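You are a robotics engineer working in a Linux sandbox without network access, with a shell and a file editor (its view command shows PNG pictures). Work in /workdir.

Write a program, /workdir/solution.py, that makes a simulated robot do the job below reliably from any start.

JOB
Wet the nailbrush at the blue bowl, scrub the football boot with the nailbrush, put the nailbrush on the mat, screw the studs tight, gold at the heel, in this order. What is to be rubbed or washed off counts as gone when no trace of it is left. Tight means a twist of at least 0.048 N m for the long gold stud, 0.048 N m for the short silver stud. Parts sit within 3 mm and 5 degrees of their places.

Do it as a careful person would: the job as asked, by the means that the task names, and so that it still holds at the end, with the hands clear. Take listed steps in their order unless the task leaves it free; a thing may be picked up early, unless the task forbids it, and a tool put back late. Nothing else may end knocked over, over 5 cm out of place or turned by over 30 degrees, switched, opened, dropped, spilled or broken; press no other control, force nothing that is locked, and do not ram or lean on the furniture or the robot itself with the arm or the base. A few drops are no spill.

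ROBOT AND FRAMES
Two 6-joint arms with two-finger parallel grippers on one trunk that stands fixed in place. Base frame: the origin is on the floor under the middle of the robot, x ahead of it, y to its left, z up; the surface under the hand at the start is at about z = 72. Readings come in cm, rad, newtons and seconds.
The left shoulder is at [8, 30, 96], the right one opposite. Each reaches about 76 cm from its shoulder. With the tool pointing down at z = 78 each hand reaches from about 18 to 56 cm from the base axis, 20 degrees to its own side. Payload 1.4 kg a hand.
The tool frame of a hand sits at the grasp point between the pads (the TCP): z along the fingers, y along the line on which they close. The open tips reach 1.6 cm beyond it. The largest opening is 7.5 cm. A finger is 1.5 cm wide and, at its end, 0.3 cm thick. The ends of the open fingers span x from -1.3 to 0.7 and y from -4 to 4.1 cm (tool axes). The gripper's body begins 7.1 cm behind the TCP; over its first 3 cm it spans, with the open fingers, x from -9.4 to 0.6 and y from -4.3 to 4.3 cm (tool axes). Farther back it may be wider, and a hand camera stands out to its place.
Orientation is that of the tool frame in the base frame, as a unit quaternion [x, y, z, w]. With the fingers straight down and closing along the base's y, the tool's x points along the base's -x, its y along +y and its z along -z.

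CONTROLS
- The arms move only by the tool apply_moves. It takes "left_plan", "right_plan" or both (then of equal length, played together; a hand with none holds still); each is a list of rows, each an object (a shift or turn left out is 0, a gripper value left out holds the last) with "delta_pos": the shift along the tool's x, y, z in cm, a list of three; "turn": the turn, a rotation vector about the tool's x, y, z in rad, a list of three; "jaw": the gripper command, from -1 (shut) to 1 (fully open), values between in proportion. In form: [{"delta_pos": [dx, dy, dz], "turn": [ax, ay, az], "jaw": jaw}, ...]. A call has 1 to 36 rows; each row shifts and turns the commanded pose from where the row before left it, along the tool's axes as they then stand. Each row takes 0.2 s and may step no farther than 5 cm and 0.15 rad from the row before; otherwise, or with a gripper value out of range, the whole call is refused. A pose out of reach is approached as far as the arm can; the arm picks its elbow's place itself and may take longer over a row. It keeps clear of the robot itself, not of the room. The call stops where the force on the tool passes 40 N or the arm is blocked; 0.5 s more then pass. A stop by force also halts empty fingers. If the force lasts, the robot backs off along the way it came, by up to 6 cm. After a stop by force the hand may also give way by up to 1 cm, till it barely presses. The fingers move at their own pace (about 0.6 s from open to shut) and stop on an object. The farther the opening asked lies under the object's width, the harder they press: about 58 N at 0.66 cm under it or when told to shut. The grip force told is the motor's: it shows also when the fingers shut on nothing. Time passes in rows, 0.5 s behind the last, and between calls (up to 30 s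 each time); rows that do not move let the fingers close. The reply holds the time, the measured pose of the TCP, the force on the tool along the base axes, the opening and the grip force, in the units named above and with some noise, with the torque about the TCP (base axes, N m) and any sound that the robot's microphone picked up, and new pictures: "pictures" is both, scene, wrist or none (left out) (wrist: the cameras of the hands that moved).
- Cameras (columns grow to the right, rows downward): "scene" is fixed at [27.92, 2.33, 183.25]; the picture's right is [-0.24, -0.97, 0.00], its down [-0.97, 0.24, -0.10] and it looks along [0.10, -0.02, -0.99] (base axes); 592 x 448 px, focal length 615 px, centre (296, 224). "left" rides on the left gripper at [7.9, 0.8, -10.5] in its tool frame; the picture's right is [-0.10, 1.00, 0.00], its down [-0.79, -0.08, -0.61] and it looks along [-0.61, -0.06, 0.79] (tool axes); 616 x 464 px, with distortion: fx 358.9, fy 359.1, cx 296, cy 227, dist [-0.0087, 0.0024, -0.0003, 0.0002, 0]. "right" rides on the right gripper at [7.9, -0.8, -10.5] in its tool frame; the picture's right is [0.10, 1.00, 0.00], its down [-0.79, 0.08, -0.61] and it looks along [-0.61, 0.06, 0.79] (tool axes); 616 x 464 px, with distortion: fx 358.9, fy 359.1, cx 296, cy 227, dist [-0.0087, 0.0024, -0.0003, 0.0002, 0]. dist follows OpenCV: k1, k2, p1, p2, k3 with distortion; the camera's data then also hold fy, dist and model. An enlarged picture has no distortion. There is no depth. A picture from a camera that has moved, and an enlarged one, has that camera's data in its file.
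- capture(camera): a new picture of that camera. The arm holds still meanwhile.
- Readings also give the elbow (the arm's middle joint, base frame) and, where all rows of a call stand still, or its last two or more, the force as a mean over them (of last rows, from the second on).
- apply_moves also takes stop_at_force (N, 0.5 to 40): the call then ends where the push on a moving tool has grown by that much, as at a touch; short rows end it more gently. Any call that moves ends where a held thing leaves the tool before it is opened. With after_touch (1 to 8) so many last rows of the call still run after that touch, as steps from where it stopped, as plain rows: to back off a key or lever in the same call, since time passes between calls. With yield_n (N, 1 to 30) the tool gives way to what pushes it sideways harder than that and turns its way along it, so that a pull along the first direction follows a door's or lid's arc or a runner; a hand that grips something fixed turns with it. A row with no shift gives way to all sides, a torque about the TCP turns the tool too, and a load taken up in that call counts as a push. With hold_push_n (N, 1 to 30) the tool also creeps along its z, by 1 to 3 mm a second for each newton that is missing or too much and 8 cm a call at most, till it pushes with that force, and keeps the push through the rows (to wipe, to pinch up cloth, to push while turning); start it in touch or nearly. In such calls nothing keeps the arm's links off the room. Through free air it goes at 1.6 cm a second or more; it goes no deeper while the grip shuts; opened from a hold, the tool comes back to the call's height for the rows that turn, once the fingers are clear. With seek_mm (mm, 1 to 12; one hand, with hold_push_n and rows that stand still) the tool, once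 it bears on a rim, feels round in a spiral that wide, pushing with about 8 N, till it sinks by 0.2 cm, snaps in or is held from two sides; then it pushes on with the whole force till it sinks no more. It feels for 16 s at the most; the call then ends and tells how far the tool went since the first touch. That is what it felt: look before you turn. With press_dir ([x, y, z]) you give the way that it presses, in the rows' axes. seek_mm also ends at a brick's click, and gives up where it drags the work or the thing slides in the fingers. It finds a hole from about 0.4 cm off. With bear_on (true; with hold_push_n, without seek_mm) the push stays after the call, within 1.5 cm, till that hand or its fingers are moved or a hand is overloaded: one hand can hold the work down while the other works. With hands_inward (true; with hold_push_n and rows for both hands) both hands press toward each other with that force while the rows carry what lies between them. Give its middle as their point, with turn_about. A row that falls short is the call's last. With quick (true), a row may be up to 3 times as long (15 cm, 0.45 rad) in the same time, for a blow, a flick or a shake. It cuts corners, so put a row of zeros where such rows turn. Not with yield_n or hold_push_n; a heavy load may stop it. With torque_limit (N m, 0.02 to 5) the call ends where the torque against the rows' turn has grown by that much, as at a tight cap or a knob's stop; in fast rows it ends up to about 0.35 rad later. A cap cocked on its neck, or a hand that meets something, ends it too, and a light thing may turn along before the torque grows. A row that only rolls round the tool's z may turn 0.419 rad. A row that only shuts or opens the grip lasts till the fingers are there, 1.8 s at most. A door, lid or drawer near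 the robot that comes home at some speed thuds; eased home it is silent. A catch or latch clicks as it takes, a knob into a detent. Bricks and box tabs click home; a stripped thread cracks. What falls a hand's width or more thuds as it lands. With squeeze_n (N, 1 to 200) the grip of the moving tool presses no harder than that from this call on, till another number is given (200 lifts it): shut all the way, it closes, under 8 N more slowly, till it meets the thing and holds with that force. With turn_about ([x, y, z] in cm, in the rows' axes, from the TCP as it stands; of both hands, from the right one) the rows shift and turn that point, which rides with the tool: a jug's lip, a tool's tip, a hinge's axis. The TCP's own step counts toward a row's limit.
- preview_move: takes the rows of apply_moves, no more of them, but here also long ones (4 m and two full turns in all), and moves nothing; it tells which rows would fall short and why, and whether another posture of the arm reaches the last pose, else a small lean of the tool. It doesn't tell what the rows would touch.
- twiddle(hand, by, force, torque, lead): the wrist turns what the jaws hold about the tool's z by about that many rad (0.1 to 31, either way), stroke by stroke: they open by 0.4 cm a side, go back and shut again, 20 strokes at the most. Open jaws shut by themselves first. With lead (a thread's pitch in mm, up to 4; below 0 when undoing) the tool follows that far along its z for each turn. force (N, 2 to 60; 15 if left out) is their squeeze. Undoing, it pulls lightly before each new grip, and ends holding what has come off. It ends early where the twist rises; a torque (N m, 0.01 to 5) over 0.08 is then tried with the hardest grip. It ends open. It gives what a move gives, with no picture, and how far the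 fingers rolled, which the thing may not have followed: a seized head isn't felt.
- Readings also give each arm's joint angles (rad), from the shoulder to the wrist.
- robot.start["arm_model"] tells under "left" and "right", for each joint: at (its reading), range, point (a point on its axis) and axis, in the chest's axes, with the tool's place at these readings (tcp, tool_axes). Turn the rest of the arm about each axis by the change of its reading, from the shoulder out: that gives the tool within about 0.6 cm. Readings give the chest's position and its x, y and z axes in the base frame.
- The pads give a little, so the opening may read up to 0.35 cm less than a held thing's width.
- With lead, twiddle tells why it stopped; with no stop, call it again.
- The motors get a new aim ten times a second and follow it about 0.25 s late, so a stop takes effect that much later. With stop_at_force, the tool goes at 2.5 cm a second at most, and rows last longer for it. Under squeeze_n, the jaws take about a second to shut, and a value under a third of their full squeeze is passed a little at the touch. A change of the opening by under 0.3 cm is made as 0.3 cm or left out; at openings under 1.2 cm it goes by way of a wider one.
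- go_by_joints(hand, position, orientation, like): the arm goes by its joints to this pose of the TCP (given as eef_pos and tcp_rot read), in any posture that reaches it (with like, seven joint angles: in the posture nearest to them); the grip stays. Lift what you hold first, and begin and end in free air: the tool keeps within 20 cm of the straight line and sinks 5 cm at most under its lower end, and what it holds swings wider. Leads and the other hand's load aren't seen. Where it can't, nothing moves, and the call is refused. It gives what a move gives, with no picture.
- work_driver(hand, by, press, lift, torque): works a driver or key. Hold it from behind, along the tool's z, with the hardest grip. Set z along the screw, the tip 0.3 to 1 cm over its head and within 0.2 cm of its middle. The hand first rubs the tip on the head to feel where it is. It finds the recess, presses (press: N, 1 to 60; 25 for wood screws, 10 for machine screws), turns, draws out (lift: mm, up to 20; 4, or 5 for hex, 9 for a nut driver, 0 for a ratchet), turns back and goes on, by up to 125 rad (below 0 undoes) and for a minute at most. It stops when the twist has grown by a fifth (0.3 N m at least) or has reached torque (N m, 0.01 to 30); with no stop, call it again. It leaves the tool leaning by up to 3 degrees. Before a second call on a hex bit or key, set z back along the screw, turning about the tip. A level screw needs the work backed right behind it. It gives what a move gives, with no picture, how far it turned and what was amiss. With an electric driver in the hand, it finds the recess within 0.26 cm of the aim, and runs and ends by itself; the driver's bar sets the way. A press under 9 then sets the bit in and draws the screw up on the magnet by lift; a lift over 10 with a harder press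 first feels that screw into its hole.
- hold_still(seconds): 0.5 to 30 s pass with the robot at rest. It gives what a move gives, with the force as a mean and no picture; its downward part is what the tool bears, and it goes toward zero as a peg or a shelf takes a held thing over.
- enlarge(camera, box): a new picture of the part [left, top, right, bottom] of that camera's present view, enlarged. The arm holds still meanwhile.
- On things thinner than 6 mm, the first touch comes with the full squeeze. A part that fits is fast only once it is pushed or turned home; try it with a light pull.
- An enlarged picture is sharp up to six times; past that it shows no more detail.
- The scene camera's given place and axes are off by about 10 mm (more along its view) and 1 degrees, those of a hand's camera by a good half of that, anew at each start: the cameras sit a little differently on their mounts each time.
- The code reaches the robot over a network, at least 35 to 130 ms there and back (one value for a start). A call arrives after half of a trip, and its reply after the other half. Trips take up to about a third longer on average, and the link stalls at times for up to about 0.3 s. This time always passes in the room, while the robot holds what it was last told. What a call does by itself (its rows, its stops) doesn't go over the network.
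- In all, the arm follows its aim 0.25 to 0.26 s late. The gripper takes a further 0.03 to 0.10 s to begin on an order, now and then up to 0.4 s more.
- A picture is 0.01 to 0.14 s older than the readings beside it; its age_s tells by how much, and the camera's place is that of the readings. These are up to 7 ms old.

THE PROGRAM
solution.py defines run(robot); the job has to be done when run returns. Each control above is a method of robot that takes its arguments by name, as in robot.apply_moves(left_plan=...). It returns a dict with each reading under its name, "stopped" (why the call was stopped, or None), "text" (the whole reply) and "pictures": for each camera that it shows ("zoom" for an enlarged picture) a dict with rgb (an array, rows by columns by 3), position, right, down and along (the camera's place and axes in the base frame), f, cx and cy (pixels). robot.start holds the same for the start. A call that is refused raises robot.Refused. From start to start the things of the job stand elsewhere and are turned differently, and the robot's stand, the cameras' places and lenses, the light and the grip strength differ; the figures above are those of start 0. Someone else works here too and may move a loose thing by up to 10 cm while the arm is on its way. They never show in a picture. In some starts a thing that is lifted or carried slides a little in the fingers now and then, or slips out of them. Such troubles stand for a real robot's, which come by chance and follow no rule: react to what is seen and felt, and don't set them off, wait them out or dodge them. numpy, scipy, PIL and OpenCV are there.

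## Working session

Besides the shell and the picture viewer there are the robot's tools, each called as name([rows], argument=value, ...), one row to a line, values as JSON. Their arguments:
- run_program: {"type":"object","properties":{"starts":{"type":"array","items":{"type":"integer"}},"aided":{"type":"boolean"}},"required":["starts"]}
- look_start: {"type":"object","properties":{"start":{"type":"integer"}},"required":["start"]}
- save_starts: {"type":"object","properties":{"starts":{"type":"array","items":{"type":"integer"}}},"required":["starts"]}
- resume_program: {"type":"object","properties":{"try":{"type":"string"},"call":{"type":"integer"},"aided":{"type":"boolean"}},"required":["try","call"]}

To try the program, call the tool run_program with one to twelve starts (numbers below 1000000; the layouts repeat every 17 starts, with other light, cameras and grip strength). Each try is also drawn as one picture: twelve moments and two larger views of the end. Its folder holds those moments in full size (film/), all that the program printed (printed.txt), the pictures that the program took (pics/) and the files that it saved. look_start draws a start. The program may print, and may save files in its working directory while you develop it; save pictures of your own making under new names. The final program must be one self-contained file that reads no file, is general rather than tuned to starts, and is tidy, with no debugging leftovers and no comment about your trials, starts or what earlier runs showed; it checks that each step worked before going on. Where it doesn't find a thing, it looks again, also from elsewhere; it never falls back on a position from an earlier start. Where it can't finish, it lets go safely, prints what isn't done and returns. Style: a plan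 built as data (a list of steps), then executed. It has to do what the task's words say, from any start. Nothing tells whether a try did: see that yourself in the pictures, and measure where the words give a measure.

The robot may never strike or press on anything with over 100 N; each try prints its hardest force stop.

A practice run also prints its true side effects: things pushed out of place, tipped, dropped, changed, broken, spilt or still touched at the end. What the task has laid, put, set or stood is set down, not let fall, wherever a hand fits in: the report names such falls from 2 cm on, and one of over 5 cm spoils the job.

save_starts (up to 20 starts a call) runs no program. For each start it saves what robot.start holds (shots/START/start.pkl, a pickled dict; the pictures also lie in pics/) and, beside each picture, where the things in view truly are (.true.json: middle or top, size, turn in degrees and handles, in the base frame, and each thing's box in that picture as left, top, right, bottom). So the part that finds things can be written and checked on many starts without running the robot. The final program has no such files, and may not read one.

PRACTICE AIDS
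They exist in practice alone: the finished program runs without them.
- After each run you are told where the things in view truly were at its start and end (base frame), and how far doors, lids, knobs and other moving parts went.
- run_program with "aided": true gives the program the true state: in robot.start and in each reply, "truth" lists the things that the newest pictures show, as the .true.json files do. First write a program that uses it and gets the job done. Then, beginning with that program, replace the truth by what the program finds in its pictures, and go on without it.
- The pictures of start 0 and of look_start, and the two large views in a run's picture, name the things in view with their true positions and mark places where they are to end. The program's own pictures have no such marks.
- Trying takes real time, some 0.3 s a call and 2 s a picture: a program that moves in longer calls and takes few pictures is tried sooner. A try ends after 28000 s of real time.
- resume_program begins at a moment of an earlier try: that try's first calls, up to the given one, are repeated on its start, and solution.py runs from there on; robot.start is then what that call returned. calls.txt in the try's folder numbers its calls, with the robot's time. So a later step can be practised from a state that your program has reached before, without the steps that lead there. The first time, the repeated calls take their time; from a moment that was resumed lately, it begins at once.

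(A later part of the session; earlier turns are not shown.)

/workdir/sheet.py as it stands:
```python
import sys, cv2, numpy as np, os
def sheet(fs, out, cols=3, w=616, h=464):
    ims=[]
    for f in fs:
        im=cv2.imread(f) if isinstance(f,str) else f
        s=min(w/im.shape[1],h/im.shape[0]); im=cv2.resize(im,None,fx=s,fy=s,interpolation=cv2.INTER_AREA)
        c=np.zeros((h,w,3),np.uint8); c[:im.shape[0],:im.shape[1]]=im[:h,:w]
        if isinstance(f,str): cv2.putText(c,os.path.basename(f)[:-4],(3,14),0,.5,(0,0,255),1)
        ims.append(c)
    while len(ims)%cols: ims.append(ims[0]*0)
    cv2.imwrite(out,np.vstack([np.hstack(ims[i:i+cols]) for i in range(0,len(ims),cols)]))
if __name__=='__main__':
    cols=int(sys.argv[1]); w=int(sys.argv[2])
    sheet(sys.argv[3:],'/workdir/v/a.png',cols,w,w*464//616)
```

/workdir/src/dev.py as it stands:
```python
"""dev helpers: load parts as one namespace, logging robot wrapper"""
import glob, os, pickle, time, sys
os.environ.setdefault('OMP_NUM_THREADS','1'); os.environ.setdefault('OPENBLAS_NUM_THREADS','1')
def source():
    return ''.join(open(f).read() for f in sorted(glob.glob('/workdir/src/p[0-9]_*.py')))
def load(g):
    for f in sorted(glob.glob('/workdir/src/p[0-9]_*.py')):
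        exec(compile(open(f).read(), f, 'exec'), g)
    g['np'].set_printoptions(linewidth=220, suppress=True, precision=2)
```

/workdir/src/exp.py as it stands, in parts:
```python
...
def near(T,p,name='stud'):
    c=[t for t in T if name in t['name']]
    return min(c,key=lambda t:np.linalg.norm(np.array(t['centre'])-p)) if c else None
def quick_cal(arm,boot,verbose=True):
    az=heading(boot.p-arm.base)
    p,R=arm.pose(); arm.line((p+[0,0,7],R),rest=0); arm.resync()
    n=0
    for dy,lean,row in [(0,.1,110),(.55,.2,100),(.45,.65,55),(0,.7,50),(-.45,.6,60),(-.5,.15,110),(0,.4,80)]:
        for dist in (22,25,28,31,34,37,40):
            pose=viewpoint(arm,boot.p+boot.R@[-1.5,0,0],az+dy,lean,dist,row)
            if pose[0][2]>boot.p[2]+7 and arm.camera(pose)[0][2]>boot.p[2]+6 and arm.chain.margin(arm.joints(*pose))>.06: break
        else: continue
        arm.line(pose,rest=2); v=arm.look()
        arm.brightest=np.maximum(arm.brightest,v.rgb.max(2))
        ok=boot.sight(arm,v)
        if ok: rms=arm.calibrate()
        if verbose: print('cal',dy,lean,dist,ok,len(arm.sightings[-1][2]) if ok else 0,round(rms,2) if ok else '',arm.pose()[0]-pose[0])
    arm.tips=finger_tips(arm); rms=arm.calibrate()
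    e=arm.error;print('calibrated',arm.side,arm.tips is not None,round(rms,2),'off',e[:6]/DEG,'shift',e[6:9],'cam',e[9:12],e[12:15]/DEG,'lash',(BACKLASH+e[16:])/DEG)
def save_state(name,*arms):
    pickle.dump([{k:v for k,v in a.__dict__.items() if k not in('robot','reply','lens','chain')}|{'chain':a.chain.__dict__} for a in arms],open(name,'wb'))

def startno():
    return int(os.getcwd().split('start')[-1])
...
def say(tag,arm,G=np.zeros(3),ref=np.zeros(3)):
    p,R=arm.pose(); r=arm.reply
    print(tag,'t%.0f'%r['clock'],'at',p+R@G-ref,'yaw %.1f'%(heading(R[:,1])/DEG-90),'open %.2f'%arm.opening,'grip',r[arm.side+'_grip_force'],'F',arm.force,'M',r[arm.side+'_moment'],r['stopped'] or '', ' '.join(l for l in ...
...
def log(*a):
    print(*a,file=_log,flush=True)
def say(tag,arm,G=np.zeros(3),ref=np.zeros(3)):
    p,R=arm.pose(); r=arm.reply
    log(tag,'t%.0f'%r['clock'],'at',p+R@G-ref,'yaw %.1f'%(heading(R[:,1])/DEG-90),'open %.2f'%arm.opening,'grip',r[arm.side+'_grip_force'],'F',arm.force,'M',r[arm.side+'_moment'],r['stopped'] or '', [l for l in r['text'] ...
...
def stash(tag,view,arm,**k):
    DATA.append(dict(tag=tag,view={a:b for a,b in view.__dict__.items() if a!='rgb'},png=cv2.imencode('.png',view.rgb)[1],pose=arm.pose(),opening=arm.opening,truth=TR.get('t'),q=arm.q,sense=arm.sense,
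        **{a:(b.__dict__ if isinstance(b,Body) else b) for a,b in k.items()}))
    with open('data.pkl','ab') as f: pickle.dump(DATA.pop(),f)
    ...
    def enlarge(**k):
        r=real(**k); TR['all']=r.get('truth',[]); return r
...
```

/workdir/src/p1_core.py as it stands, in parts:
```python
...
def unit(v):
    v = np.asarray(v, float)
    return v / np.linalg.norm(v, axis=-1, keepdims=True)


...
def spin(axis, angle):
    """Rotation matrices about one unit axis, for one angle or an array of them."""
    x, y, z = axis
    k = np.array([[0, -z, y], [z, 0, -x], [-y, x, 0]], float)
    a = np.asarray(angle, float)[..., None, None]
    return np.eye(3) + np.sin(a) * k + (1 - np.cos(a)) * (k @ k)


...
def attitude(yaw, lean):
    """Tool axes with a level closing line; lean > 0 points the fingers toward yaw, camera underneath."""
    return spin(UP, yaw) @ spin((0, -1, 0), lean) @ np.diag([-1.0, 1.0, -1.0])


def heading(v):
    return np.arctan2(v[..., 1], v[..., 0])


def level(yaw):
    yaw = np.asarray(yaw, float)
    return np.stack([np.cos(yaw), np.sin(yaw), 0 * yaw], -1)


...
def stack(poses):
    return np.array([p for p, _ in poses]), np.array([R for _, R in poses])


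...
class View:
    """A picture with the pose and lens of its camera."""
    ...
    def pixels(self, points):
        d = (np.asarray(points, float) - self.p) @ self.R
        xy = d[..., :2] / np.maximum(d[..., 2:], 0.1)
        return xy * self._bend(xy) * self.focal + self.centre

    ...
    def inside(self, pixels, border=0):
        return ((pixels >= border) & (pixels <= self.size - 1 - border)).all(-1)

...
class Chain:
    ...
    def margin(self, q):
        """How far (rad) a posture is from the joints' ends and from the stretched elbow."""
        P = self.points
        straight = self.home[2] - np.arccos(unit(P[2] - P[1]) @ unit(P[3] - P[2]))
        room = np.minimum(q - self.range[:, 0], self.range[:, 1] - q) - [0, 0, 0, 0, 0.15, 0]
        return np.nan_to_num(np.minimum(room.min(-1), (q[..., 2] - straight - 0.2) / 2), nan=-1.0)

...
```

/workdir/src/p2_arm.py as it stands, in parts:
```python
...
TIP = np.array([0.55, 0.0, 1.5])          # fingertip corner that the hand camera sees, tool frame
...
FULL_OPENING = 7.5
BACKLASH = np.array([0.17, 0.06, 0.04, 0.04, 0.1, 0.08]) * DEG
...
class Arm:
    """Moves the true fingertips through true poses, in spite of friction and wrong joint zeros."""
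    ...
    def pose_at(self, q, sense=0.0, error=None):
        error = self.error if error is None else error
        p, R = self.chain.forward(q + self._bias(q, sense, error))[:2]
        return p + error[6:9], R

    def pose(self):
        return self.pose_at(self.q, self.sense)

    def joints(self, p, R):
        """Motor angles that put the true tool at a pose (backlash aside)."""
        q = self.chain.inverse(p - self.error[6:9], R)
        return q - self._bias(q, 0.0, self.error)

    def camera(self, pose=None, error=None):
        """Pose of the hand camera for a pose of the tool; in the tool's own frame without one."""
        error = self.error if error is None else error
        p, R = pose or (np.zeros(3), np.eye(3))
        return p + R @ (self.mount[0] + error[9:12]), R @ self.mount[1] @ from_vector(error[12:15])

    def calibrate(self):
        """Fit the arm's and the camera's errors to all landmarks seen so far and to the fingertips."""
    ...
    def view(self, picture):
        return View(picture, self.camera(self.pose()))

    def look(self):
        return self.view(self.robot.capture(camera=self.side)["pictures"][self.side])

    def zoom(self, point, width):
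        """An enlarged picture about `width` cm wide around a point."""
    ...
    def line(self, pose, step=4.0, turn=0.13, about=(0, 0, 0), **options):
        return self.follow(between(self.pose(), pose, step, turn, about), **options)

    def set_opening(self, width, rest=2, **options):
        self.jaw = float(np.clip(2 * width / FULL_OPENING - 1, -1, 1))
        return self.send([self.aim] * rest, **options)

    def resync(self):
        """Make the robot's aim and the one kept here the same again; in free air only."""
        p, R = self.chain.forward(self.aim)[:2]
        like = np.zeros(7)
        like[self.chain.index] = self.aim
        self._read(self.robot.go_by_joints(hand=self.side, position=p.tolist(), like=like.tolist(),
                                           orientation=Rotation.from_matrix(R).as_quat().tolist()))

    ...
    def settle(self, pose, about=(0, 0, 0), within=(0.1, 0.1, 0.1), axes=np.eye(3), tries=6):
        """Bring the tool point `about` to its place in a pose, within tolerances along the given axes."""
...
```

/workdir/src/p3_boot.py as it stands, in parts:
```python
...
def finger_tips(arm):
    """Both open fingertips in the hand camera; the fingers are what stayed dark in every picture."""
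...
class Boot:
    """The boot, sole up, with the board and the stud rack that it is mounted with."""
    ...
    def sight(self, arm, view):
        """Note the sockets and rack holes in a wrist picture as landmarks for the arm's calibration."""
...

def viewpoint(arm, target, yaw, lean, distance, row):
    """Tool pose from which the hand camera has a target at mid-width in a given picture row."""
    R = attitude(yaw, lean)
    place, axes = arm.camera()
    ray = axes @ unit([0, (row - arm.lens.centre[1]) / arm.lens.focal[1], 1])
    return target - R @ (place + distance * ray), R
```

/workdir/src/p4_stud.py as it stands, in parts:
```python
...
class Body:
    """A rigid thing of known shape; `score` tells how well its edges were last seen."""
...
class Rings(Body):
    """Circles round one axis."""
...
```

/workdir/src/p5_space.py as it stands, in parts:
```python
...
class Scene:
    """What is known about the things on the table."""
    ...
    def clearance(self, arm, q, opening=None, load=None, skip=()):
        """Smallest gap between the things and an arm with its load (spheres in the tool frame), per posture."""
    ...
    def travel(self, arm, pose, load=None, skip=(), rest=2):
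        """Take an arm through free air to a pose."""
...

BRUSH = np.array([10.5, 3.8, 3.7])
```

View /workdir/v/a.png

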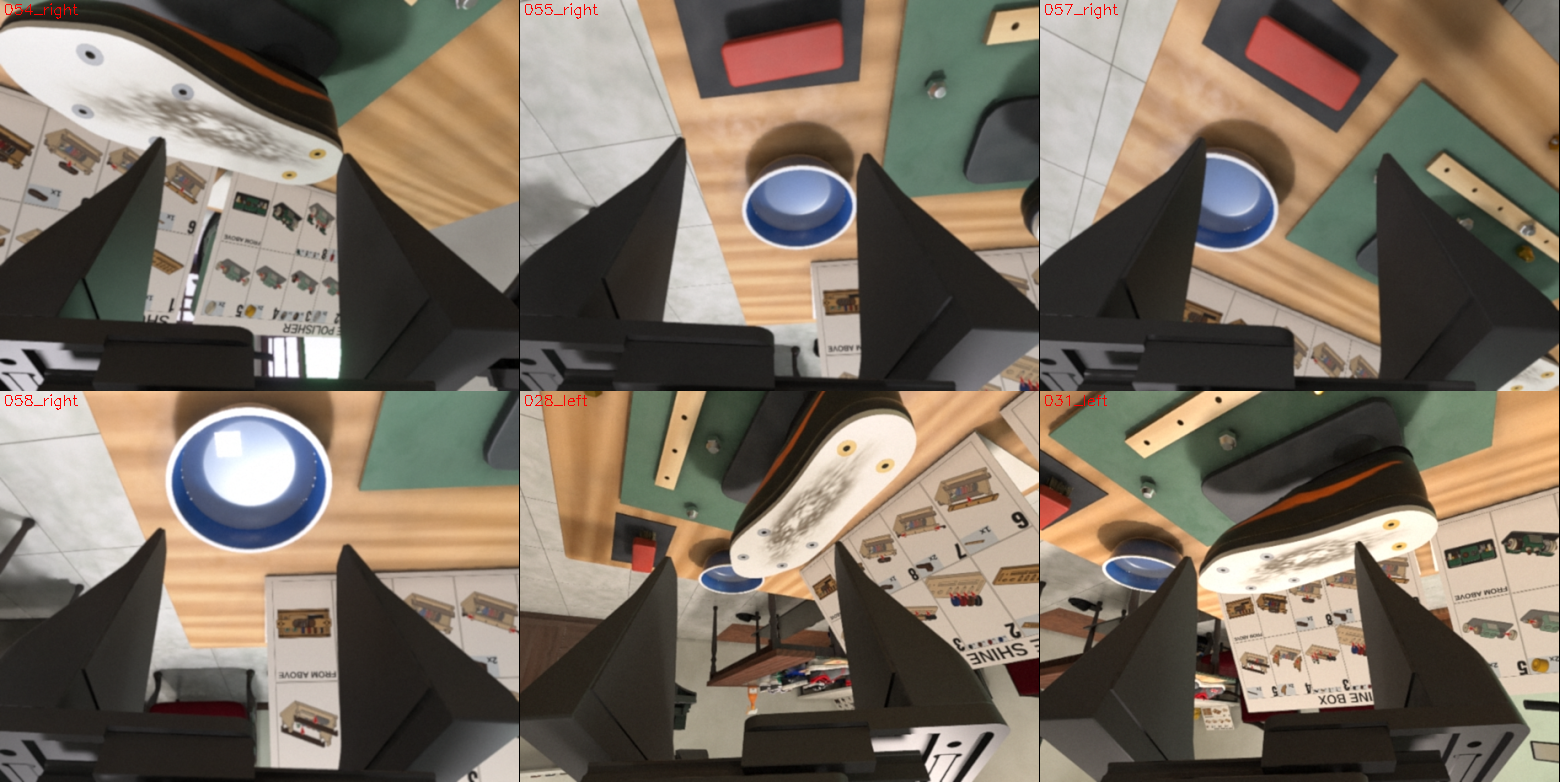

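```bash
cd /workdir; cat > solution.py <<'E'
import sys; sys.path.insert(0,'/workdir/src')
import dev,pickle,time; dev.load(globals()); exec(open('/workdir/src/exp.py').read())
def run(robot):
    T=robot.start['truth']; b=near(T,0,'boot')['centre']; n=startno()
    sc=Scene(); boot=sc.boot=sc.board=Boot([b[0],b[1],86.4],0)
    br=near(T,0,'brush'); bo=np.array(near(T,0,'bowl')['centre'])+[0,0,2.5]
    A=Arm(robot,'right'); L=Arm(robot,'left'); quick_cal(A,boot,False)
    p,R=L.pose(); L.line((p+[0,0,7],R),rest=0); L.resync()
    sc.travel(L,viewpoint(L,boot.p+[0,2,0],-.3,.5,30,70))
    def mud(tag):
        v=L.zoom(boot.p,32); stash(tag,v,L)
    sc.bowl=Rings(bo,(6.6,))
    brush=sc.brush=Body(np.array(br['centre'])*[1,1,0]+76*UP,spin(UP,br['yaw']*DEG))
    lean=42*DEG; yaw=br['yaw']*DEG
    G=np.array([0,0,.8])
    def at(pt,yaw,lean=lean):
        R=attitude(yaw,lean); return pt-R@G,R
    sc.travel(A,viewpoint(A,bo,0,.3,24,110)); stash('bowl',A.look(),A)
    p,R=at(brush.p-1.1*UP,yaw); sc.travel(A,(p+5*UP,R)); stash('pre',A.look(),A)
    A.line((p,R),step=1); A.settle((p,R),tries=2); stash('at',A.look(),A); say('at',A,G,brush.p)
    A.set_opening(0,rest=6,squeeze_n=60); say('shut',A,G,brush.p)
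    A.line((p+10*UP,R),step=2); say('lift',A,G,brush.p); r=robot.capture(camera='right'); log(near(r['truth'],0,'brush'),A.pose()[0]+A.pose()[1]@G); stash('held',A.view(r['pictures']['right']),A)
    sc.brush=None
    mode={0:('level',.7),17:('dry',.7),34:('tilt',.7),51:('level',.3)}[n]
    if mode[0]!='dry':
        le=lean-(30*DEG if mode[0]=='tilt' else 0); c=bo+(-1.2*level(.2) if mode[0]=='tilt' else 0)
        sc.travel(A,at(c+8*UP,.2,le)); r=robot.capture(camera='right'); t=near(r['truth'],0,'brush'); log(t); stash('over',A.view(r['pictures']['right']),A)
        pp,RR=A.pose(); off=(np.array(t['centre'])-(pp+RR@G))*[1,1,0]*(mode[0]=='level'); log('off',off)
        for z in (3,2,1,.3,-.3,-.8) if mode[0]=='level' else (4,3,2,1.5):
            A.line(at(c-off+z*UP,.2,le),step=.7,rest=2); say('dip %.1f'%z,A,G,bo)
            r=robot.capture(camera='right'); log('   ',near(r['truth'],0,'brush')['centre'],near(r['truth'],0,'bowl')['centre']); stash('dip',A.view(r['pictures']['right']),A)
            stash('dipscene',View(robot.enlarge(camera='scene',box=[float(x) for x in np.r_[View(robot.start['pictures']['scene']).pixels(bo)-[66,50],View(robot.start['pictures']['scene']).pixels(bo)+[66,50]]])['pictures']['zoom']),A)
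        robot.hold_still(seconds=1.5)
        A.line(at(c+8*UP,.2,le),step=1); stash('out',A.look(),A)
    mud('m0')
    y=50*DEG; h=2.6
    load=np.array([[*(G+attitude(0,lean).T@[x,0,-.8]),2.6] for x in (-3.5,0,3.5)])
    sc.travel(A,at(boot.p+[0,-6,h+3],y),load=load)
    for z in (1,.5,.2,0,-.2,-.4,-.7,-1):
        A.line(at(boot.p+[0,-6,h+z],y),step=.7,rest=2); say('touch %.1f'%z,A,G,boot.p)
    r=robot.capture(camera='right'); log(near(r['truth'],0,'brush')); stash('touch',A.view(r['pictures']['right']),A)
    for i in range(8):
        d=h-mode[1]
        A.line(at(boot.p+[0,-6,d],y),step=2,rest=0)
        for k in range(1 if i<4 else 3):
            A.line(at(boot.p+[0,7,d],y),step=1.6,rest=0); say('fwd',A,G,boot.p)
            A.line(at(boot.p+[0,-6,d],y),step=1.6,rest=0); say('back',A,G,boot.p)
        A.line(at(boot.p+[0,-6,h+2],y),step=2,rest=0); A.line(at(boot.p+[-4,-17,h+2],y),rest=1); mud('m%d'%(i+1))
        A.line(at(boot.p+[0,-6,h+2],y),rest=0)
    r=robot.capture(camera='right'); log(near(r['truth'],0,'brush'),near(r['truth'],0,'boot')); stash('end',A.view(r['pictures']['right']),A)
E
```

```text
(no output)
```

run_program(starts=[0,17,34,51], aided=true)

```text
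start 0: the program crashed; ended at 9 s after 8 calls; force stops 0; side effects: none; picture: runs/014_start0/film.png
truly, at the start (base frame, cm): nailbrush middle [37.1, -24.2, 74.1], turned 94.0 degrees; blue bowl middle [54.9, -23.9, 74.5], turned -18.0 degrees; football boot middle [50.0, 9.0, 82.0], turned -90.0 degrees; mat top [36.5, -25.0, 72.3], turned -90.0 degrees; long gold stud middle [40.4, 15.7, 74.1], turned -122.0 degrees; long gold stud middle [28.1, 5.3, 72.8], turned 9.0 degrees; short silver stud middle [35.8, 26.9, 73.9], turned 66.0 degrees; short silver stud middle [37.5, 11.5, 74.3], turned -39.0 degrees; short silver stud middle [41.5, 4.5, 73.9], turned 89.0 degrees; short silver stud middle [42.5, -9.2, 73.9], turned 153.0 degrees; iron shoe last middle [50.0, 9.0, 79.0], turned -90.0 degrees; small green work board middle [45.0, 9.0, 72.9], turned -90.0 degrees; leaflet middle [80.9, 43.5, 85.3], turned -90.0 degrees
truly, at the end (base frame, cm): nailbrush middle [37.1, -24.2, 74.1], turned 94.0 degrees; blue bowl middle [54.9, -23.9, 74.5], turned -18.0 degrees; football boot middle [50.0, 9.0, 82.0], turned -90.0 degrees; mat top [36.5, -25.0, 72.3], turned -90.0 degrees; long gold stud middle [40.4, 15.7, 74.1], turned -122.0 degrees; long gold stud middle [28.1, 5.3, 72.8], turned 9.0 degrees; short silver stud middle [35.8, 26.9, 73.9], turned 66.0 degrees; short silver stud middle [37.5, 11.5, 74.3], turned -39.0 degrees; short silver stud middle [42.5, -9.2, 73.9], turned 153.0 degrees; iron shoe last middle [50.0, 9.0, 79.0], turned -90.0 degrees; small green work board middle [45.0, 9.0, 72.9], turned -90.0 degrees; leaflet middle [80.9, -1.5, 85.3], turned -90.0 degrees; leaflet middle [80.9, 43.5, 85.3], turned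 -90.0 degrees
Traceback (most recent call last):
  File "solution.py", line 7, in run
    A=Arm(robot,'right'); L=Arm(robot,'left'); quick_cal(A,boot,False)
                                               ~~~~~~~~~^^^^^^^^^^^^^^
  File "<string>", line 22, in quick_cal
  File "/workdir/src/p2_arm.py", line 84, in calibrate
    for (_, _, points, _, noise), p, R in zip(seen, *self.camera(self.pose_at(q, sense))):
                                                                 ~~~~~~~~~~~~^^^^^^^^^^
  File "/workdir/src/p2_arm.py", line 57, in pose_at
    p, R = self.chain.forward(q + self._bias(q, sense, error))[:2]
                                  ~~~~~~~~~~^^^^^^^^^^^^^^^^^
  File "/workdir/src/p2_arm.py", line 51, in _bias
    bias = error[:6] - (BACKLASH + error[16:]) * sense + 0 * q
                       ~~~~~~~~~~~~~~~~~~~~~~~~^~~~~~~
ValueError: operands could not be broadcast together with shapes (6,) (0,)

start 17: the program crashed; ended at 9 s after 8 calls; force stops 0; side effects: none; picture: runs/014_start17/film.png
truly, at the start (base frame, cm): nailbrush middle [37.1, -24.2, 74.1], turned 94.0 degrees; blue bowl middle [54.9, -23.9, 74.5], turned -18.0 degrees; football boot middle [50.0, 9.0, 82.0], turned -90.0 degrees; mat top [36.5, -25.0, 72.3], turned -90.0 degrees; long gold stud middle [40.4, 15.7, 74.1], turned -122.0 degrees; long gold stud middle [28.1, 5.3, 72.8], turned 9.0 degrees; short silver stud middle [35.8, 26.9, 73.9], turned 66.0 degrees; short silver stud middle [37.5, 11.5, 74.3], turned -39.0 degrees; short silver stud middle [41.5, 4.5, 73.9], turned 89.0 degrees; short silver stud middle [42.5, -9.2, 73.9], turned 153.0 degrees; iron shoe last middle [50.0, 9.0, 79.0], turned -90.0 degrees; small green work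 board middle [45.0, 9.0, 72.9], turned -90.0 degrees; leaflet middle [80.9, 43.5, 85.3], turned -90.0 degrees
truly, at the end (base frame, cm): nailbrush middle [37.1, -24.2, 74.1], turned 94.0 degrees; blue bowl middle [54.9, -23.9, 74.5], turned -18.0 degrees; football boot middle [50.0, 9.0, 82.0], turned -90.0 degrees; long gold stud middle [40.4, 15.7, 74.1], turned -122.0 degrees; long gold stud middle [28.1, 5.3, 72.8], turned 9.0 degrees; short silver stud middle [35.8, 26.9, 73.9], turned 66.0 degrees; short silver stud middle [37.5, 11.5, 74.3], turned -39.0 degrees; short silver stud middle [41.5, 4.5, 73.9], turned 89.0 degrees; iron shoe last middle [50.0, 9.0, 79.0], turned -90.0 degrees; small green work board middle [45.0, 9.0, 72.9], turned -90.0 degrees; leaflet middle [80.9, -1.5, 85.3], turned -90.0 degrees; leaflet middle [80.9, 43.5, 85.3], turned -90.0 degrees
Traceback (most recent call last):
  File "solution.py", line 7, in run
    A=Arm(robot,'right'); L=Arm(robot,'left'); quick_cal(A,boot,False)
                                               ~~~~~~~~~^^^^^^^^^^^^^^
  File "<string>", line 22, in quick_cal
  File "/workdir/src/p2_arm.py", line 84, in calibrate
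    for (_, _, points, _, noise), p, R in zip(seen, *self.camera(self.pose_at(q, sense))):
                                                                 ~~~~~~~~~~~~^^^^^^^^^^
  File "/workdir/src/p2_arm.py", line 57, in pose_at
    p, R = self.chain.forward(q + self._bias(q, sense, error))[:2]
                                  ~~~~~~~~~~^^^^^^^^^^^^^^^^^
  File "/workdir/src/p2_arm.py", line 51, in _bias
    bias = error[:6] - (BACKLASH + error[16:]) * sense + 0 * q
                       ~~~~~~~~~~~~~~~~~~~~~~~~^~~~~~~
ValueError: operands could not be broadcast together with shapes (6,) (0,)

start 34: the program crashed; ended at 9 s after 8 calls; force stops 0; side effects: none; picture: runs/014_start34/film.png
truly, at the start (base frame, cm): nailbrush middle [37.1, -24.2, 74.1], turned 94.0 degrees; blue bowl middle [54.9, -23.9, 74.5], turned -18.0 degrees; football boot middle [50.0, 9.0, 82.0], turned -90.0 degrees; mat top [36.5, -25.0, 72.3], turned -90.0 degrees; long gold stud middle [40.4, 15.7, 74.1], turned -122.0 degrees; long gold stud middle [28.1, 5.3, 72.8], turned 9.0 degrees; short silver stud middle [35.8, 26.9, 73.9], turned 66.0 degrees; short silver stud middle [37.5, 11.5, 74.3], turned -39.0 degrees; short silver stud middle [41.5, 4.5, 73.9], turned 89.0 degrees; short silver stud middle [42.5, -9.2, 73.9], turned 153.0 degrees; iron shoe last middle [50.0, 9.0, 79.0], turned -90.0 degrees; small green work board middle [45.0, 9.0, 72.9], turned -90.0 degrees; leaflet middle [80.9, 43.5, 85.3], turned -90.0 degrees
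truly, at the end (base frame, cm): nailbrush middle [37.1, -24.2, 74.1], turned 94.0 degrees; blue bowl middle [54.9, -23.9, 74.5], turned -18.0 degrees; football boot middle [50.0, 9.0, 82.0], turned -90.0 degrees; mat top [36.5, -25.0, 72.3], turned -90.0 degrees; long gold stud middle [40.4, 15.7, 74.1], turned -122.0 degrees; long gold stud middle [28.1, 5.3, 72.8], turned 9.0 degrees; short silver stud middle [35.8, 26.9, 73.9], turned 66.0 degrees; short silver stud middle [37.5, 11.5, 74.3], turned -39.0 degrees; short silver stud middle [41.5, 4.5, 73.9], turned 89.0 degrees; iron shoe last middle [50.0, 9.0, 79.0], turned -90.0 degrees; small green work board middle [45.0, 9.0, 72.9], turned -90.0 degrees; leaflet middle [80.9, -1.5, 85.3], turned -90.0 degrees; leaflet middle [80.9, 43.5, 85.3], turned -90.0 degrees
Traceback (most recent call last):
  File "solution.py", line 7, in run
    A=Arm(robot,'right'); L=Arm(robot,'left'); quick_cal(A,boot,False)
                                               ~~~~~~~~~^^^^^^^^^^^^^^
  File "<string>", line 22, in quick_cal
  File "/workdir/src/p2_arm.py", line 84, in calibrate
    for (_, _, points, _, noise), p, R in zip(seen, *self.camera(self.pose_at(q, sense))):
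                                                                 ~~~~~~~~~~~~^^^^^^^^^^
  File "/workdir/src/p2_arm.py", line 57, in pose_at
    p, R = self.chain.forward(q + self._bias(q, sense, error))[:2]
                                  ~~~~~~~~~~^^^^^^^^^^^^^^^^^
  File "/workdir/src/p2_arm.py", line 51, in _bias
    bias = error[:6] - (BACKLASH + error[16:]) * sense + 0 * q
                       ~~~~~~~~~~~~~~~~~~~~~~~~^~~~~~~
ValueError: operands could not be broadcast together with shapes (6,) (0,)

start 51: the program crashed; ended at 9 s after 8 calls; force stops 0; side effects: none; picture: runs/014_start51/film.png
truly, at the start (base frame, cm): nailbrush middle [37.1, -24.2, 74.1], turned 94.0 degrees; blue bowl middle [54.9, -23.9, 74.5], turned -18.0 degrees; football boot middle [50.0, 9.0, 82.0], turned -90.0 degrees; mat top [36.5, -25.0, 72.3], turned -90.0 degrees; long gold stud middle [40.4, 15.7, 74.1], turned -122.0 degrees; long gold stud middle [28.1, 5.3, 72.8], turned 9.0 degrees; short silver stud middle [35.8, 26.9, 73.9], turned 66.0 degrees; short silver stud middle [37.5, 11.5, 74.3], turned -39.0 degrees; short silver stud middle [41.5, 4.5, 73.9], turned 89.0 degrees; short silver stud middle [42.5, -9.2, 73.9], turned 153.0 degrees; iron shoe last middle [50.0, 9.0, 79.0], turned -90.0 degrees; small green work board middle [45.0, 9.0, 72.9], turned -90.0 degrees; leaflet middle [80.9, 43.5, 85.3], turned -90.0 degrees
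truly, at the end (base frame, cm): nailbrush middle [37.1, -24.2, 74.1], turned 94.0 degrees; blue bowl middle [54.9, -23.9, 74.5], turned -18.0 degrees; football boot middle [50.0, 9.0, 82.0], turned -90.0 degrees; mat top [36.5, -25.0, 72.3], turned -90.0 degrees; long gold stud middle [40.4, 15.7, 74.1], turned -122.0 degrees; long gold stud middle [28.1, 5.3, 72.8], turned 9.0 degrees; short silver stud middle [35.8, 26.9, 73.9], turned 66.0 degrees; short silver stud middle [37.5, 11.5, 74.3], turned -39.0 degrees; short silver stud middle [41.5, 4.5, 73.9], turned 89.0 degrees; iron shoe last middle [50.0, 9.0, 79.0], turned -90.0 degrees; small green work board middle [45.0, 9.0, 72.9], turned -90.0 degrees; leaflet middle [80.9, -1.5, 85.3], turned -90.0 degrees; leaflet middle [80.9, 43.5, 85.3], turned -90.0 degrees
Traceback (most recent call last):
  File "solution.py", line 7, in run
    A=Arm(robot,'right'); L=Arm(robot,'left'); quick_cal(A,boot,False)
                                               ~~~~~~~~~^^^^^^^^^^^^^^
  File "<string>", line 22, in quick_cal
  File "/workdir/src/p2_arm.py", line 84, in calibrate
    for (_, _, points, _, noise), p, R in zip(seen, *self.camera(self.pose_at(q, sense))):
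                                                                 ~~~~~~~~~~~~^^^^^^^^^^
  File "/workdir/src/p2_arm.py", line 57, in pose_at
    p, R = self.chain.forward(q + self._bias(q, sense, error))[:2]
                                  ~~~~~~~~~~^^^^^^^^^^^^^^^^^
  File "/workdir/src/p2_arm.py", line 51, in _bias
    bias = error[:6] - (BACKLASH + error[16:]) * sense + 0 * q
                       ~~~~~~~~~~~~~~~~~~~~~~~~^~~~~~~
ValueError: operands could not be broadcast together with shapes (6,) (0,)
```

```bash
cd /workdir; cat runs/014_start0/calls.txt | cut -c1-150; python3 sheet.py 3 450 runs/014_start0/pics/00[1-9]_right.png
```

```text
1 1.0 s apply_moves
2 1.8 s go_by_joints
3 5.0 s apply_moves
4 5.2 s capture
5 7.0 s apply_moves
6 7.1 s capture
7 9.0 s apply_moves
8 9.2 s capture
```

View /workdir/v/a.png

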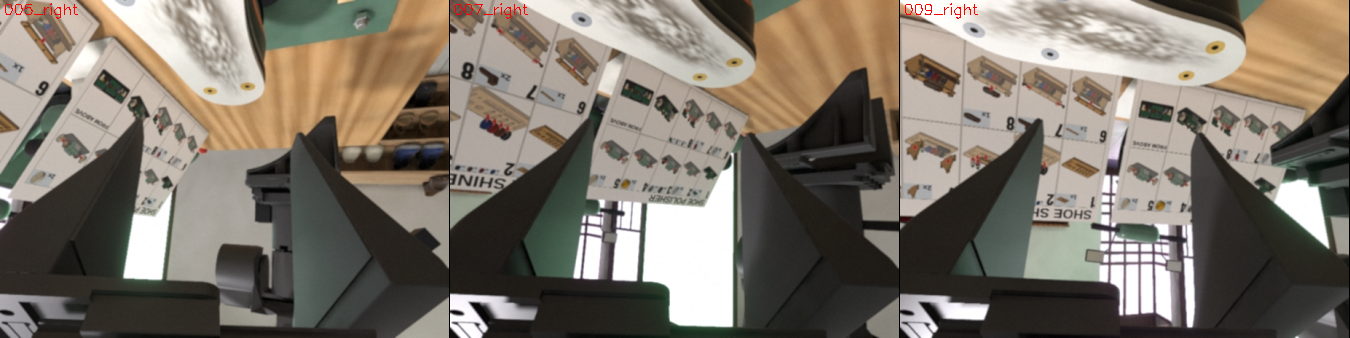

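```bash
cd /workdir; python3 - <<'E'
import re
s=open('src/p3_boot.py').read()
i=s.index('def viewpoint(')
s=s[:i].rstrip()+'\n'
open('src/p3_boot.py','w').write(s)
s=open('src/p5_space.py').read()
s=s.replace('''

BRUSH = np.array([10.5, 3.8, 3.7])
''','''
    def lookouts(self, arm, points, distances, leans=np.arange(-0.3, 1.0, 0.15), gap=3.5, share=1.0):
        """Postures in free air from which the hand camera shows that share of the points, and the cameras' places."""
        target = points.mean(0)
        grid = np.array(list(itertools.product(np.arange(-1.2, 1.21, 0.2), leans, distances, np.arange(-0.45, 0.2, 0.12))))
        R = attitude(heading(target - arm.base) + grid[:, 0], grid[:, 1])
        place, axes = arm.camera()
        eye = place + grid[:, 2:3] * unit(np.stack([0 * grid[:, 3], grid[:, 3], 0 * grid[:, 3] + 1], -1)) @ axes.T
        p = target - (R @ eye[..., None])[..., 0]
        q = arm.joints(p, R)
        good = (arm.chain.margin(q) > 0.06) & (arm.in_view((points - p[:, None]) @ R).mean(1) >= share)
        good[good] = self.clearance(arm, q[good], FULL_OPENING) > gap
        return q[good], p[good] + R[good] @ place


def spread_out(postures, first, count):
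    """Some postures that differ as much as they can, beginning with a given one, each next to the last."""
    chosen = [first]
    for _ in range(count - 1):
        chosen.append(postures[np.linalg.norm(postures[:, None] - chosen, axis=2).min(1).argmax()])
    tour = [chosen.pop(0)]
    while chosen:
        tour.append(chosen.pop(int(np.linalg.norm(chosen - tour[-1], axis=1).argmin())))
    return tour


BRUSH = np.array([10.5, 3.8, 3.7])
''')
open('src/p5_space.py','w').write(s)
s=open('src/p2_arm.py').read()
s=s.replace('''    def look(self):
''','''    def in_view(self, points):
        """Which points of the tool frame the hand camera shows above or between the open fingers."""
        self.lens.p, self.lens.R = self.camera()
        at = self.lens.pixels(points)
        (left, row), (right, _) = self.lens.pixels(TIP + np.outer([-1, 1], [0, FULL_OPENING / 2, 0]))
        free = (at[..., 1] < row - 15) | ((at[..., 0] > left + 10) & (at[..., 0] < right - 10) & (at[..., 1] < row + 170))
        return free & self.lens.inside(at, 25) & ((points - self.lens.p) @ self.lens.R[:, 2] > 5)

    def look(self):
''')
open('src/p2_arm.py','w').write(s)
s=open('src/exp.py').read()
i=s.index('def quick_cal'); j=s.index('def save_state')
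s=s[:i]+'''def quick_cal(sc,arm,count=7):
    boot=sc.boot
    p,R=arm.pose(); arm.line((p+[0,0,7],R),rest=0); arm.resync()
    q,eye=sc.lookouts(arm,boot.sockets,(22,27,33,40))
    steep=unit(eye-boot.p)[:,2]; q,eye=q[steep>.5],eye[steep>.5]
    for g in spread_out(q,q[np.linalg.norm(q-np.median(q,0),axis=1).argmin()],count):
        sc.travel(arm,arm.pose_at(g)); v=arm.look()
        arm.brightest=np.maximum(arm.brightest,v.rgb.max(2))
        ok=boot.sight(arm,v)
        if ok: rms=arm.calibrate()
        log('cal',len(q),g,ok,len(arm.sightings[-1][2]) if ok else 0,round(rms,2) if ok else '')
    arm.tips=finger_tips(arm); rms=arm.calibrate()
    e=arm.error;log('calibrated',arm.side,arm.tips is not None,round(rms,2),'off',e[:6]/DEG,'shift',e[6:9],'cam',e[9:12],e[12:15]/DEG,'lash',(BACKLASH+e[16:])/DEG)
def guard(f):
    def run(robot):
        import traceback
        try: f(robot)
        except Exception as e:
            log(traceback.format_exc()); print('EXC',repr(e)[:100])
    return run
'''+s[j:]
open('src/exp.py','w').write(s)
s=open('solution.py').read()
s=s.replace('def run(robot):','@guard\ndef run(robot):').replace('quick_cal(A,boot,False)','quick_cal(sc,A,5)')
s=s.replace("sc.travel(L,viewpoint(L,boot.p+[0,2,0],-.3,.5,30,70))","q,eye=sc.lookouts(L,boot.sockets,(30,)); sc.travel(L,L.pose_at(q[(L.pose_at(q)[0][:,1]+60*unit(eye-boot.p)[:,2]).argmax()]))")
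s=s.replace("sc.travel(A,viewpoint(A,bo,0,.3,24,110))","q,eye=sc.lookouts(A,bo+6.6*level(np.arange(8)*np.pi/4),(24,)); sc.travel(A,A.pose_at(q[eye[:,2].argmax()]))")
open('solution.py','w').write(s)
E
cat >> src/off.py <<'E'
def offline(n):
    class R: start=pickle.load(open('/workdir/shots/%d/start.pkl'%n,'rb'))
    T=pickle.load(open('/workdir/layouts.pkl','rb'))[n]; get=lambda k:[t for t in T if k in t['name']]
    b=get('boot')[0]['centre']; sc=Scene(); sc.boot=sc.board=Boot([b[0],b[1],86.4],0)
    return sc,Arm(R,'left'),Arm(R,'right'),get
E
python3 - <<'E'
exec(open('/workdir/src/off.py').read())
for n in (0,2,4,7,10,15):
    sc,L,A,get=offline(n)
    for arm in (L,A):
        t=time.time(); q,eye=sc.lookouts(arm,sc.boot.sockets,(22,27,33,40)); st=unit(eye-sc.boot.p)[:,2]
        print(n,arm.side,len(q),(st>.5).sum(),(st>.35).sum(),st.max().round(2) if len(q) else '',round(time.time()-t,2), q[st>.5].std(0) if (st>.5).sum() else '')
sc,L,A,get=offline(0);boot=sc.boot
q,eye=sc.lookouts(L,boot.sockets,(30,)); i=(L.pose_at(q)[0][:,1]+60*unit(eye-boot.p)[:,2]).argmax(); print(L.pose_at(q[i])[0],eye[i])
E
```

```text
0 left 425 185 314 0.81 0.06 [0.24 0.27 0.3  0.24 0.3  0.73]
0 right 329 76 191 0.7 0.05 [0.17 0.22 0.26 0.17 0.25 0.49]
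2 left 360 121 244 0.77 0.04 [0.21 0.24 0.3  0.25 0.28 0.59]
2 right 104 0 18 0.49 0.02 
4 left 351 116 238 0.77 0.05 [0.21 0.24 0.29 0.24 0.3  0.61]
4 right 141 1 39 0.52 0.02 [0. 0. 0. 0. 0. 0.]
7 left 419 188 319 0.88 0.06 [0.27 0.28 0.28 0.24 0.3  0.82]
7 right 246 28 112 0.61 0.04 [0.15 0.14 0.19 0.13 0.21 0.37]
10 left 315 85 197 0.71 0.04 [0.2  0.21 0.27 0.23 0.29 0.55]
10 right 201 16 83 0.62 0.03 [0.14 0.11 0.16 0.13 0.2  0.32]
15 left 420 226 341 0.88 0.06 [0.3  0.29 0.26 0.22 0.29 0.86]
15 right 300 51 154 0.64 0.04 [0.15 0.18 0.23 0.16 0.21 0.42]
[43.94 16.59 99.82] [ 38.31  24.24 109.04]
```

```bash
cd /workdir; sed -i 's/q,eye=q\[steep>.5\],eye\[steep>.5\]/k=steep>min(.5,steep.max()-.15); q,eye=q[k],eye[k]/' src/exp.py; python3 -c "
import ast;ast.parse(open('/workdir/solution.py').read())"
```

```text
(no output)
```

run_program(starts=[0,17,34,51], aided=true)

```text
start 0: the program ran to its end; ended at 14 s after 12 calls; force stops 0; side effects: none; picture: runs/015_start0/film.png
truly, at the start (base frame, cm): nailbrush middle [37.1, -24.2, 74.1], turned 94.0 degrees; blue bowl middle [54.9, -23.9, 74.5], turned -18.0 degrees; football boot middle [50.0, 9.0, 82.0], turned -90.0 degrees; mat top [36.5, -25.0, 72.3], turned -90.0 degrees; long gold stud middle [40.4, 15.7, 74.1], turned -122.0 degrees; long gold stud middle [28.1, 5.3, 72.8], turned 9.0 degrees; short silver stud middle [35.8, 26.9, 73.9], turned 66.0 degrees; short silver stud middle [37.5, 11.5, 74.3], turned -39.0 degrees; short silver stud middle [41.5, 4.5, 73.9], turned 89.0 degrees; short silver stud middle [42.5, -9.2, 73.9], turned 153.0 degrees; iron shoe last middle [50.0, 9.0, 79.0], turned -90.0 degrees; small green work board middle [45.0, 9.0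, 72.9], turned -90.0 degrees; leaflet middle [80.9, 43.5, 85.3], turned -90.0 degrees
truly, at the end (base frame, cm): nailbrush middle [37.1, -24.2, 74.1], turned 94.0 degrees; blue bowl middle [54.9, -23.9, 74.5], turned -18.0 degrees; football boot middle [50.0, 9.0, 82.0], turned -90.0 degrees; mat top [36.5, -25.0, 72.3], turned -90.0 degrees; long gold stud middle [40.4, 15.7, 74.1], turned -122.0 degrees; long gold stud middle [28.1, 5.3, 72.8], turned 9.0 degrees; short silver stud middle [35.8, 26.9, 73.9], turned 66.0 degrees; short silver stud middle [37.5, 11.5, 74.3], turned -39.0 degrees; short silver stud middle [41.5, 4.5, 73.9], turned 89.0 degrees; short silver stud middle [42.5, -9.2, 73.9], turned 153.0 degrees; iron shoe last middle [50.0, 9.0, 79.0], turned -90.0 degrees; small green work board middle [45.0, 9.0, 72.9], turned -90.0 degrees; leaflet middle [80.9, 43.5, 85.3], turned -90.0 degrees
EXC ValueError('operands could not be broadcast together with shapes (6,) (0,) ')

start 17: the program ran to its end; ended at 177 s after 110 calls; force stops 0; side effects: boot brush is still touched; picture: runs/015_start17/film.png
truly, at the start (base frame, cm): nailbrush middle [37.1, -24.2, 74.1], turned 94.0 degrees; blue bowl middle [54.9, -23.9, 74.5], turned -18.0 degrees; football boot middle [50.0, 9.0, 82.0], turned -90.0 degrees; mat top [36.5, -25.0, 72.3], turned -90.0 degrees; long gold stud middle [40.4, 15.7, 74.1], turned -122.0 degrees; long gold stud middle [28.1, 5.3, 72.8], turned 9.0 degrees; short silver stud middle [35.8, 26.9, 73.9], turned 66.0 degrees; short silver stud middle [37.5, 11.5, 74.3], turned -39.0 degrees; short silver stud middle [41.5, 4.5, 73.9], turned 89.0 degrees; short silver stud middle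 [42.5, -9.2, 73.9], turned 153.0 degrees; iron shoe last middle [50.0, 9.0, 79.0], turned -90.0 degrees; small green work board middle [45.0, 9.0, 72.9], turned -90.0 degrees; leaflet middle [80.9, 43.5, 85.3], turned -90.0 degrees
truly, at the end (base frame, cm): nailbrush middle [49.5, -3.0, 89.6], turned 50.0 degrees; blue bowl middle [54.9, -23.9, 74.5], turned -18.0 degrees; football boot middle [50.0, 8.9, 82.0], turned -90.0 degrees; mat top [36.5, -25.0, 72.3], turned -90.0 degrees; long gold stud middle [40.4, 15.7, 74.1], turned -122.0 degrees; long gold stud middle [28.1, 5.3, 72.8], turned 9.0 degrees; short silver stud middle [35.8, 26.9, 73.9], turned 66.0 degrees; short silver stud middle [37.5, 11.5, 74.3], turned -39.0 degrees; short silver stud middle [41.5, 4.5, 73.9], turned 89.0 degrees; short silver stud middle [42.5, -9.2, 73.9], turned 153.0 degrees; iron shoe last middle [50.0, 8.9, 79.0], turned -90.0 degrees; small green work board middle [45.0, 8.9, 72.9], turned -90.0 degrees; leaflet middle [80.9, -1.5, 85.3], turned -90.0 degrees

start 34: the program ran to its end; ended at 196 s after 127 calls; force stops 0; side effects: boot brush is still touched; picture: runs/015_start34/film.png
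truly, at the start (base frame, cm): nailbrush middle [37.1, -24.2, 74.1], turned 94.0 degrees; blue bowl middle [54.9, -23.9, 74.5], turned -18.0 degrees; football boot middle [50.0, 9.0, 82.0], turned -90.0 degrees; mat top [36.5, -25.0, 72.3], turned -90.0 degrees; long gold stud middle [40.4, 15.7, 74.1], turned -122.0 degrees; long gold stud middle [28.1, 5.3, 72.8], turned 9.0 degrees; short silver stud middle [35.8, 26.9, 73.9], turned 66.0 degrees; short silver stud middle [37.5, 11.5, 74.3], turned -39.0 degrees; short silver stud middle [41.5, 4.5, 73.9], turned 89.0 degrees; short silver stud middle [42.5, -9.2, 73.9], turned 153.0 degrees; iron shoe last middle [50.0, 9.0, 79.0], turned -90.0 degrees; small green work board middle [45.0, 9.0, 72.9], turned -90.0 degrees; leaflet middle [80.9, 43.5, 85.3], turned -90.0 degrees
truly, at the end (base frame, cm): nailbrush middle [48.7, -3.9, 89.9], turned 51.0 degrees; blue bowl middle [54.9, -23.9, 74.5], turned -18.0 degrees; football boot middle [49.9, 9.3, 82.0], turned -90.0 degrees; mat top [36.5, -25.0, 72.3], turned -90.0 degrees; long gold stud middle [40.4, 15.8, 74.1], turned -122.0 degrees; long gold stud middle [28.1, 5.3, 72.8], turned 9.0 degrees; short silver stud middle [35.8, 27.0, 73.9], turned 66.0 degrees; short silver stud middle [37.5, 11.6, 74.3], turned -39.0 degrees; short silver stud middle [41.5, 4.6, 73.9], turned 89.0 degrees; short silver stud middle [42.5, -9.1, 73.9], turned 153.0 degrees; iron shoe last middle [49.9, 9.3, 79.0], turned -90.0 degrees; small green work board middle [44.9, 9.2, 72.9], turned -90.0 degrees; leaflet middle [80.9, -1.5, 85.3], turned -90.0 degrees

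start 51: the program ran to its end; ended at 68 s after 61 calls; force stops 0; side effects: boot brush is still touched; picture: runs/015_start51/film.png
truly, at the start (base frame, cm): nailbrush middle [37.1, -24.2, 74.1], turned 94.0 degrees; blue bowl middle [54.9, -23.9, 74.5], turned -18.0 degrees; football boot middle [50.0, 9.0, 82.0], turned -90.0 degrees; mat top [36.5, -25.0, 72.3], turned -90.0 degrees; long gold stud middle [40.4, 15.7, 74.1], turned -122.0 degrees; long gold stud middle [28.1, 5.3, 72.8], turned 9.0 degrees; short silver stud middle [35.8, 26.9, 73.9], turned 66.0 degrees; short silver stud middle [37.5, 11.5, 74.3], turned -39.0 degrees; short silver stud middle [41.5, 4.5, 73.9], turned 89.0 degrees; short silver stud middle [42.5, -9.2, 73.9], turned 153.0 degrees; iron shoe last middle [50.0, 9.0, 79.0], turned -90.0 degrees; small green work board middle [45.0, 9.0, 72.9], turned -90.0 degrees; leaflet middle [80.9, 43.5, 85.3], turned -90.0 degrees
truly, at the end (base frame, cm): nailbrush middle [50.0, 2.9, 88.3], turned 49.0 degrees; blue bowl middle [54.9, -23.9, 74.5], turned -18.0 degrees; football boot middle [50.0, 9.0, 82.0], turned -90.0 degrees; mat top [36.5, -25.0, 72.3], turned -90.0 degrees; long gold stud middle [40.4, 15.7, 74.1], turned -122.0 degrees; long gold stud middle [28.1, 5.3, 72.8], turned 9.0 degrees; short silver stud middle [35.8, 26.9, 73.9], turned 66.0 degrees; short silver stud middle [37.5, 11.5, 74.3], turned -39.0 degrees; short silver stud middle [41.5, 4.5, 73.9], turned 89.0 degrees; short silver stud middle [42.5, -9.2, 73.9], turned 153.0 degrees; iron shoe last middle [50.0, 9.0, 79.0], turned -90.0 degrees; small green work board middle [45.0, 9.0, 72.9], turned -90.0 degrees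; leaflet middle [80.9, -1.5, 85.3], turned -90.0 degrees
EXC Trouble('the right arm cannot reach there')
```

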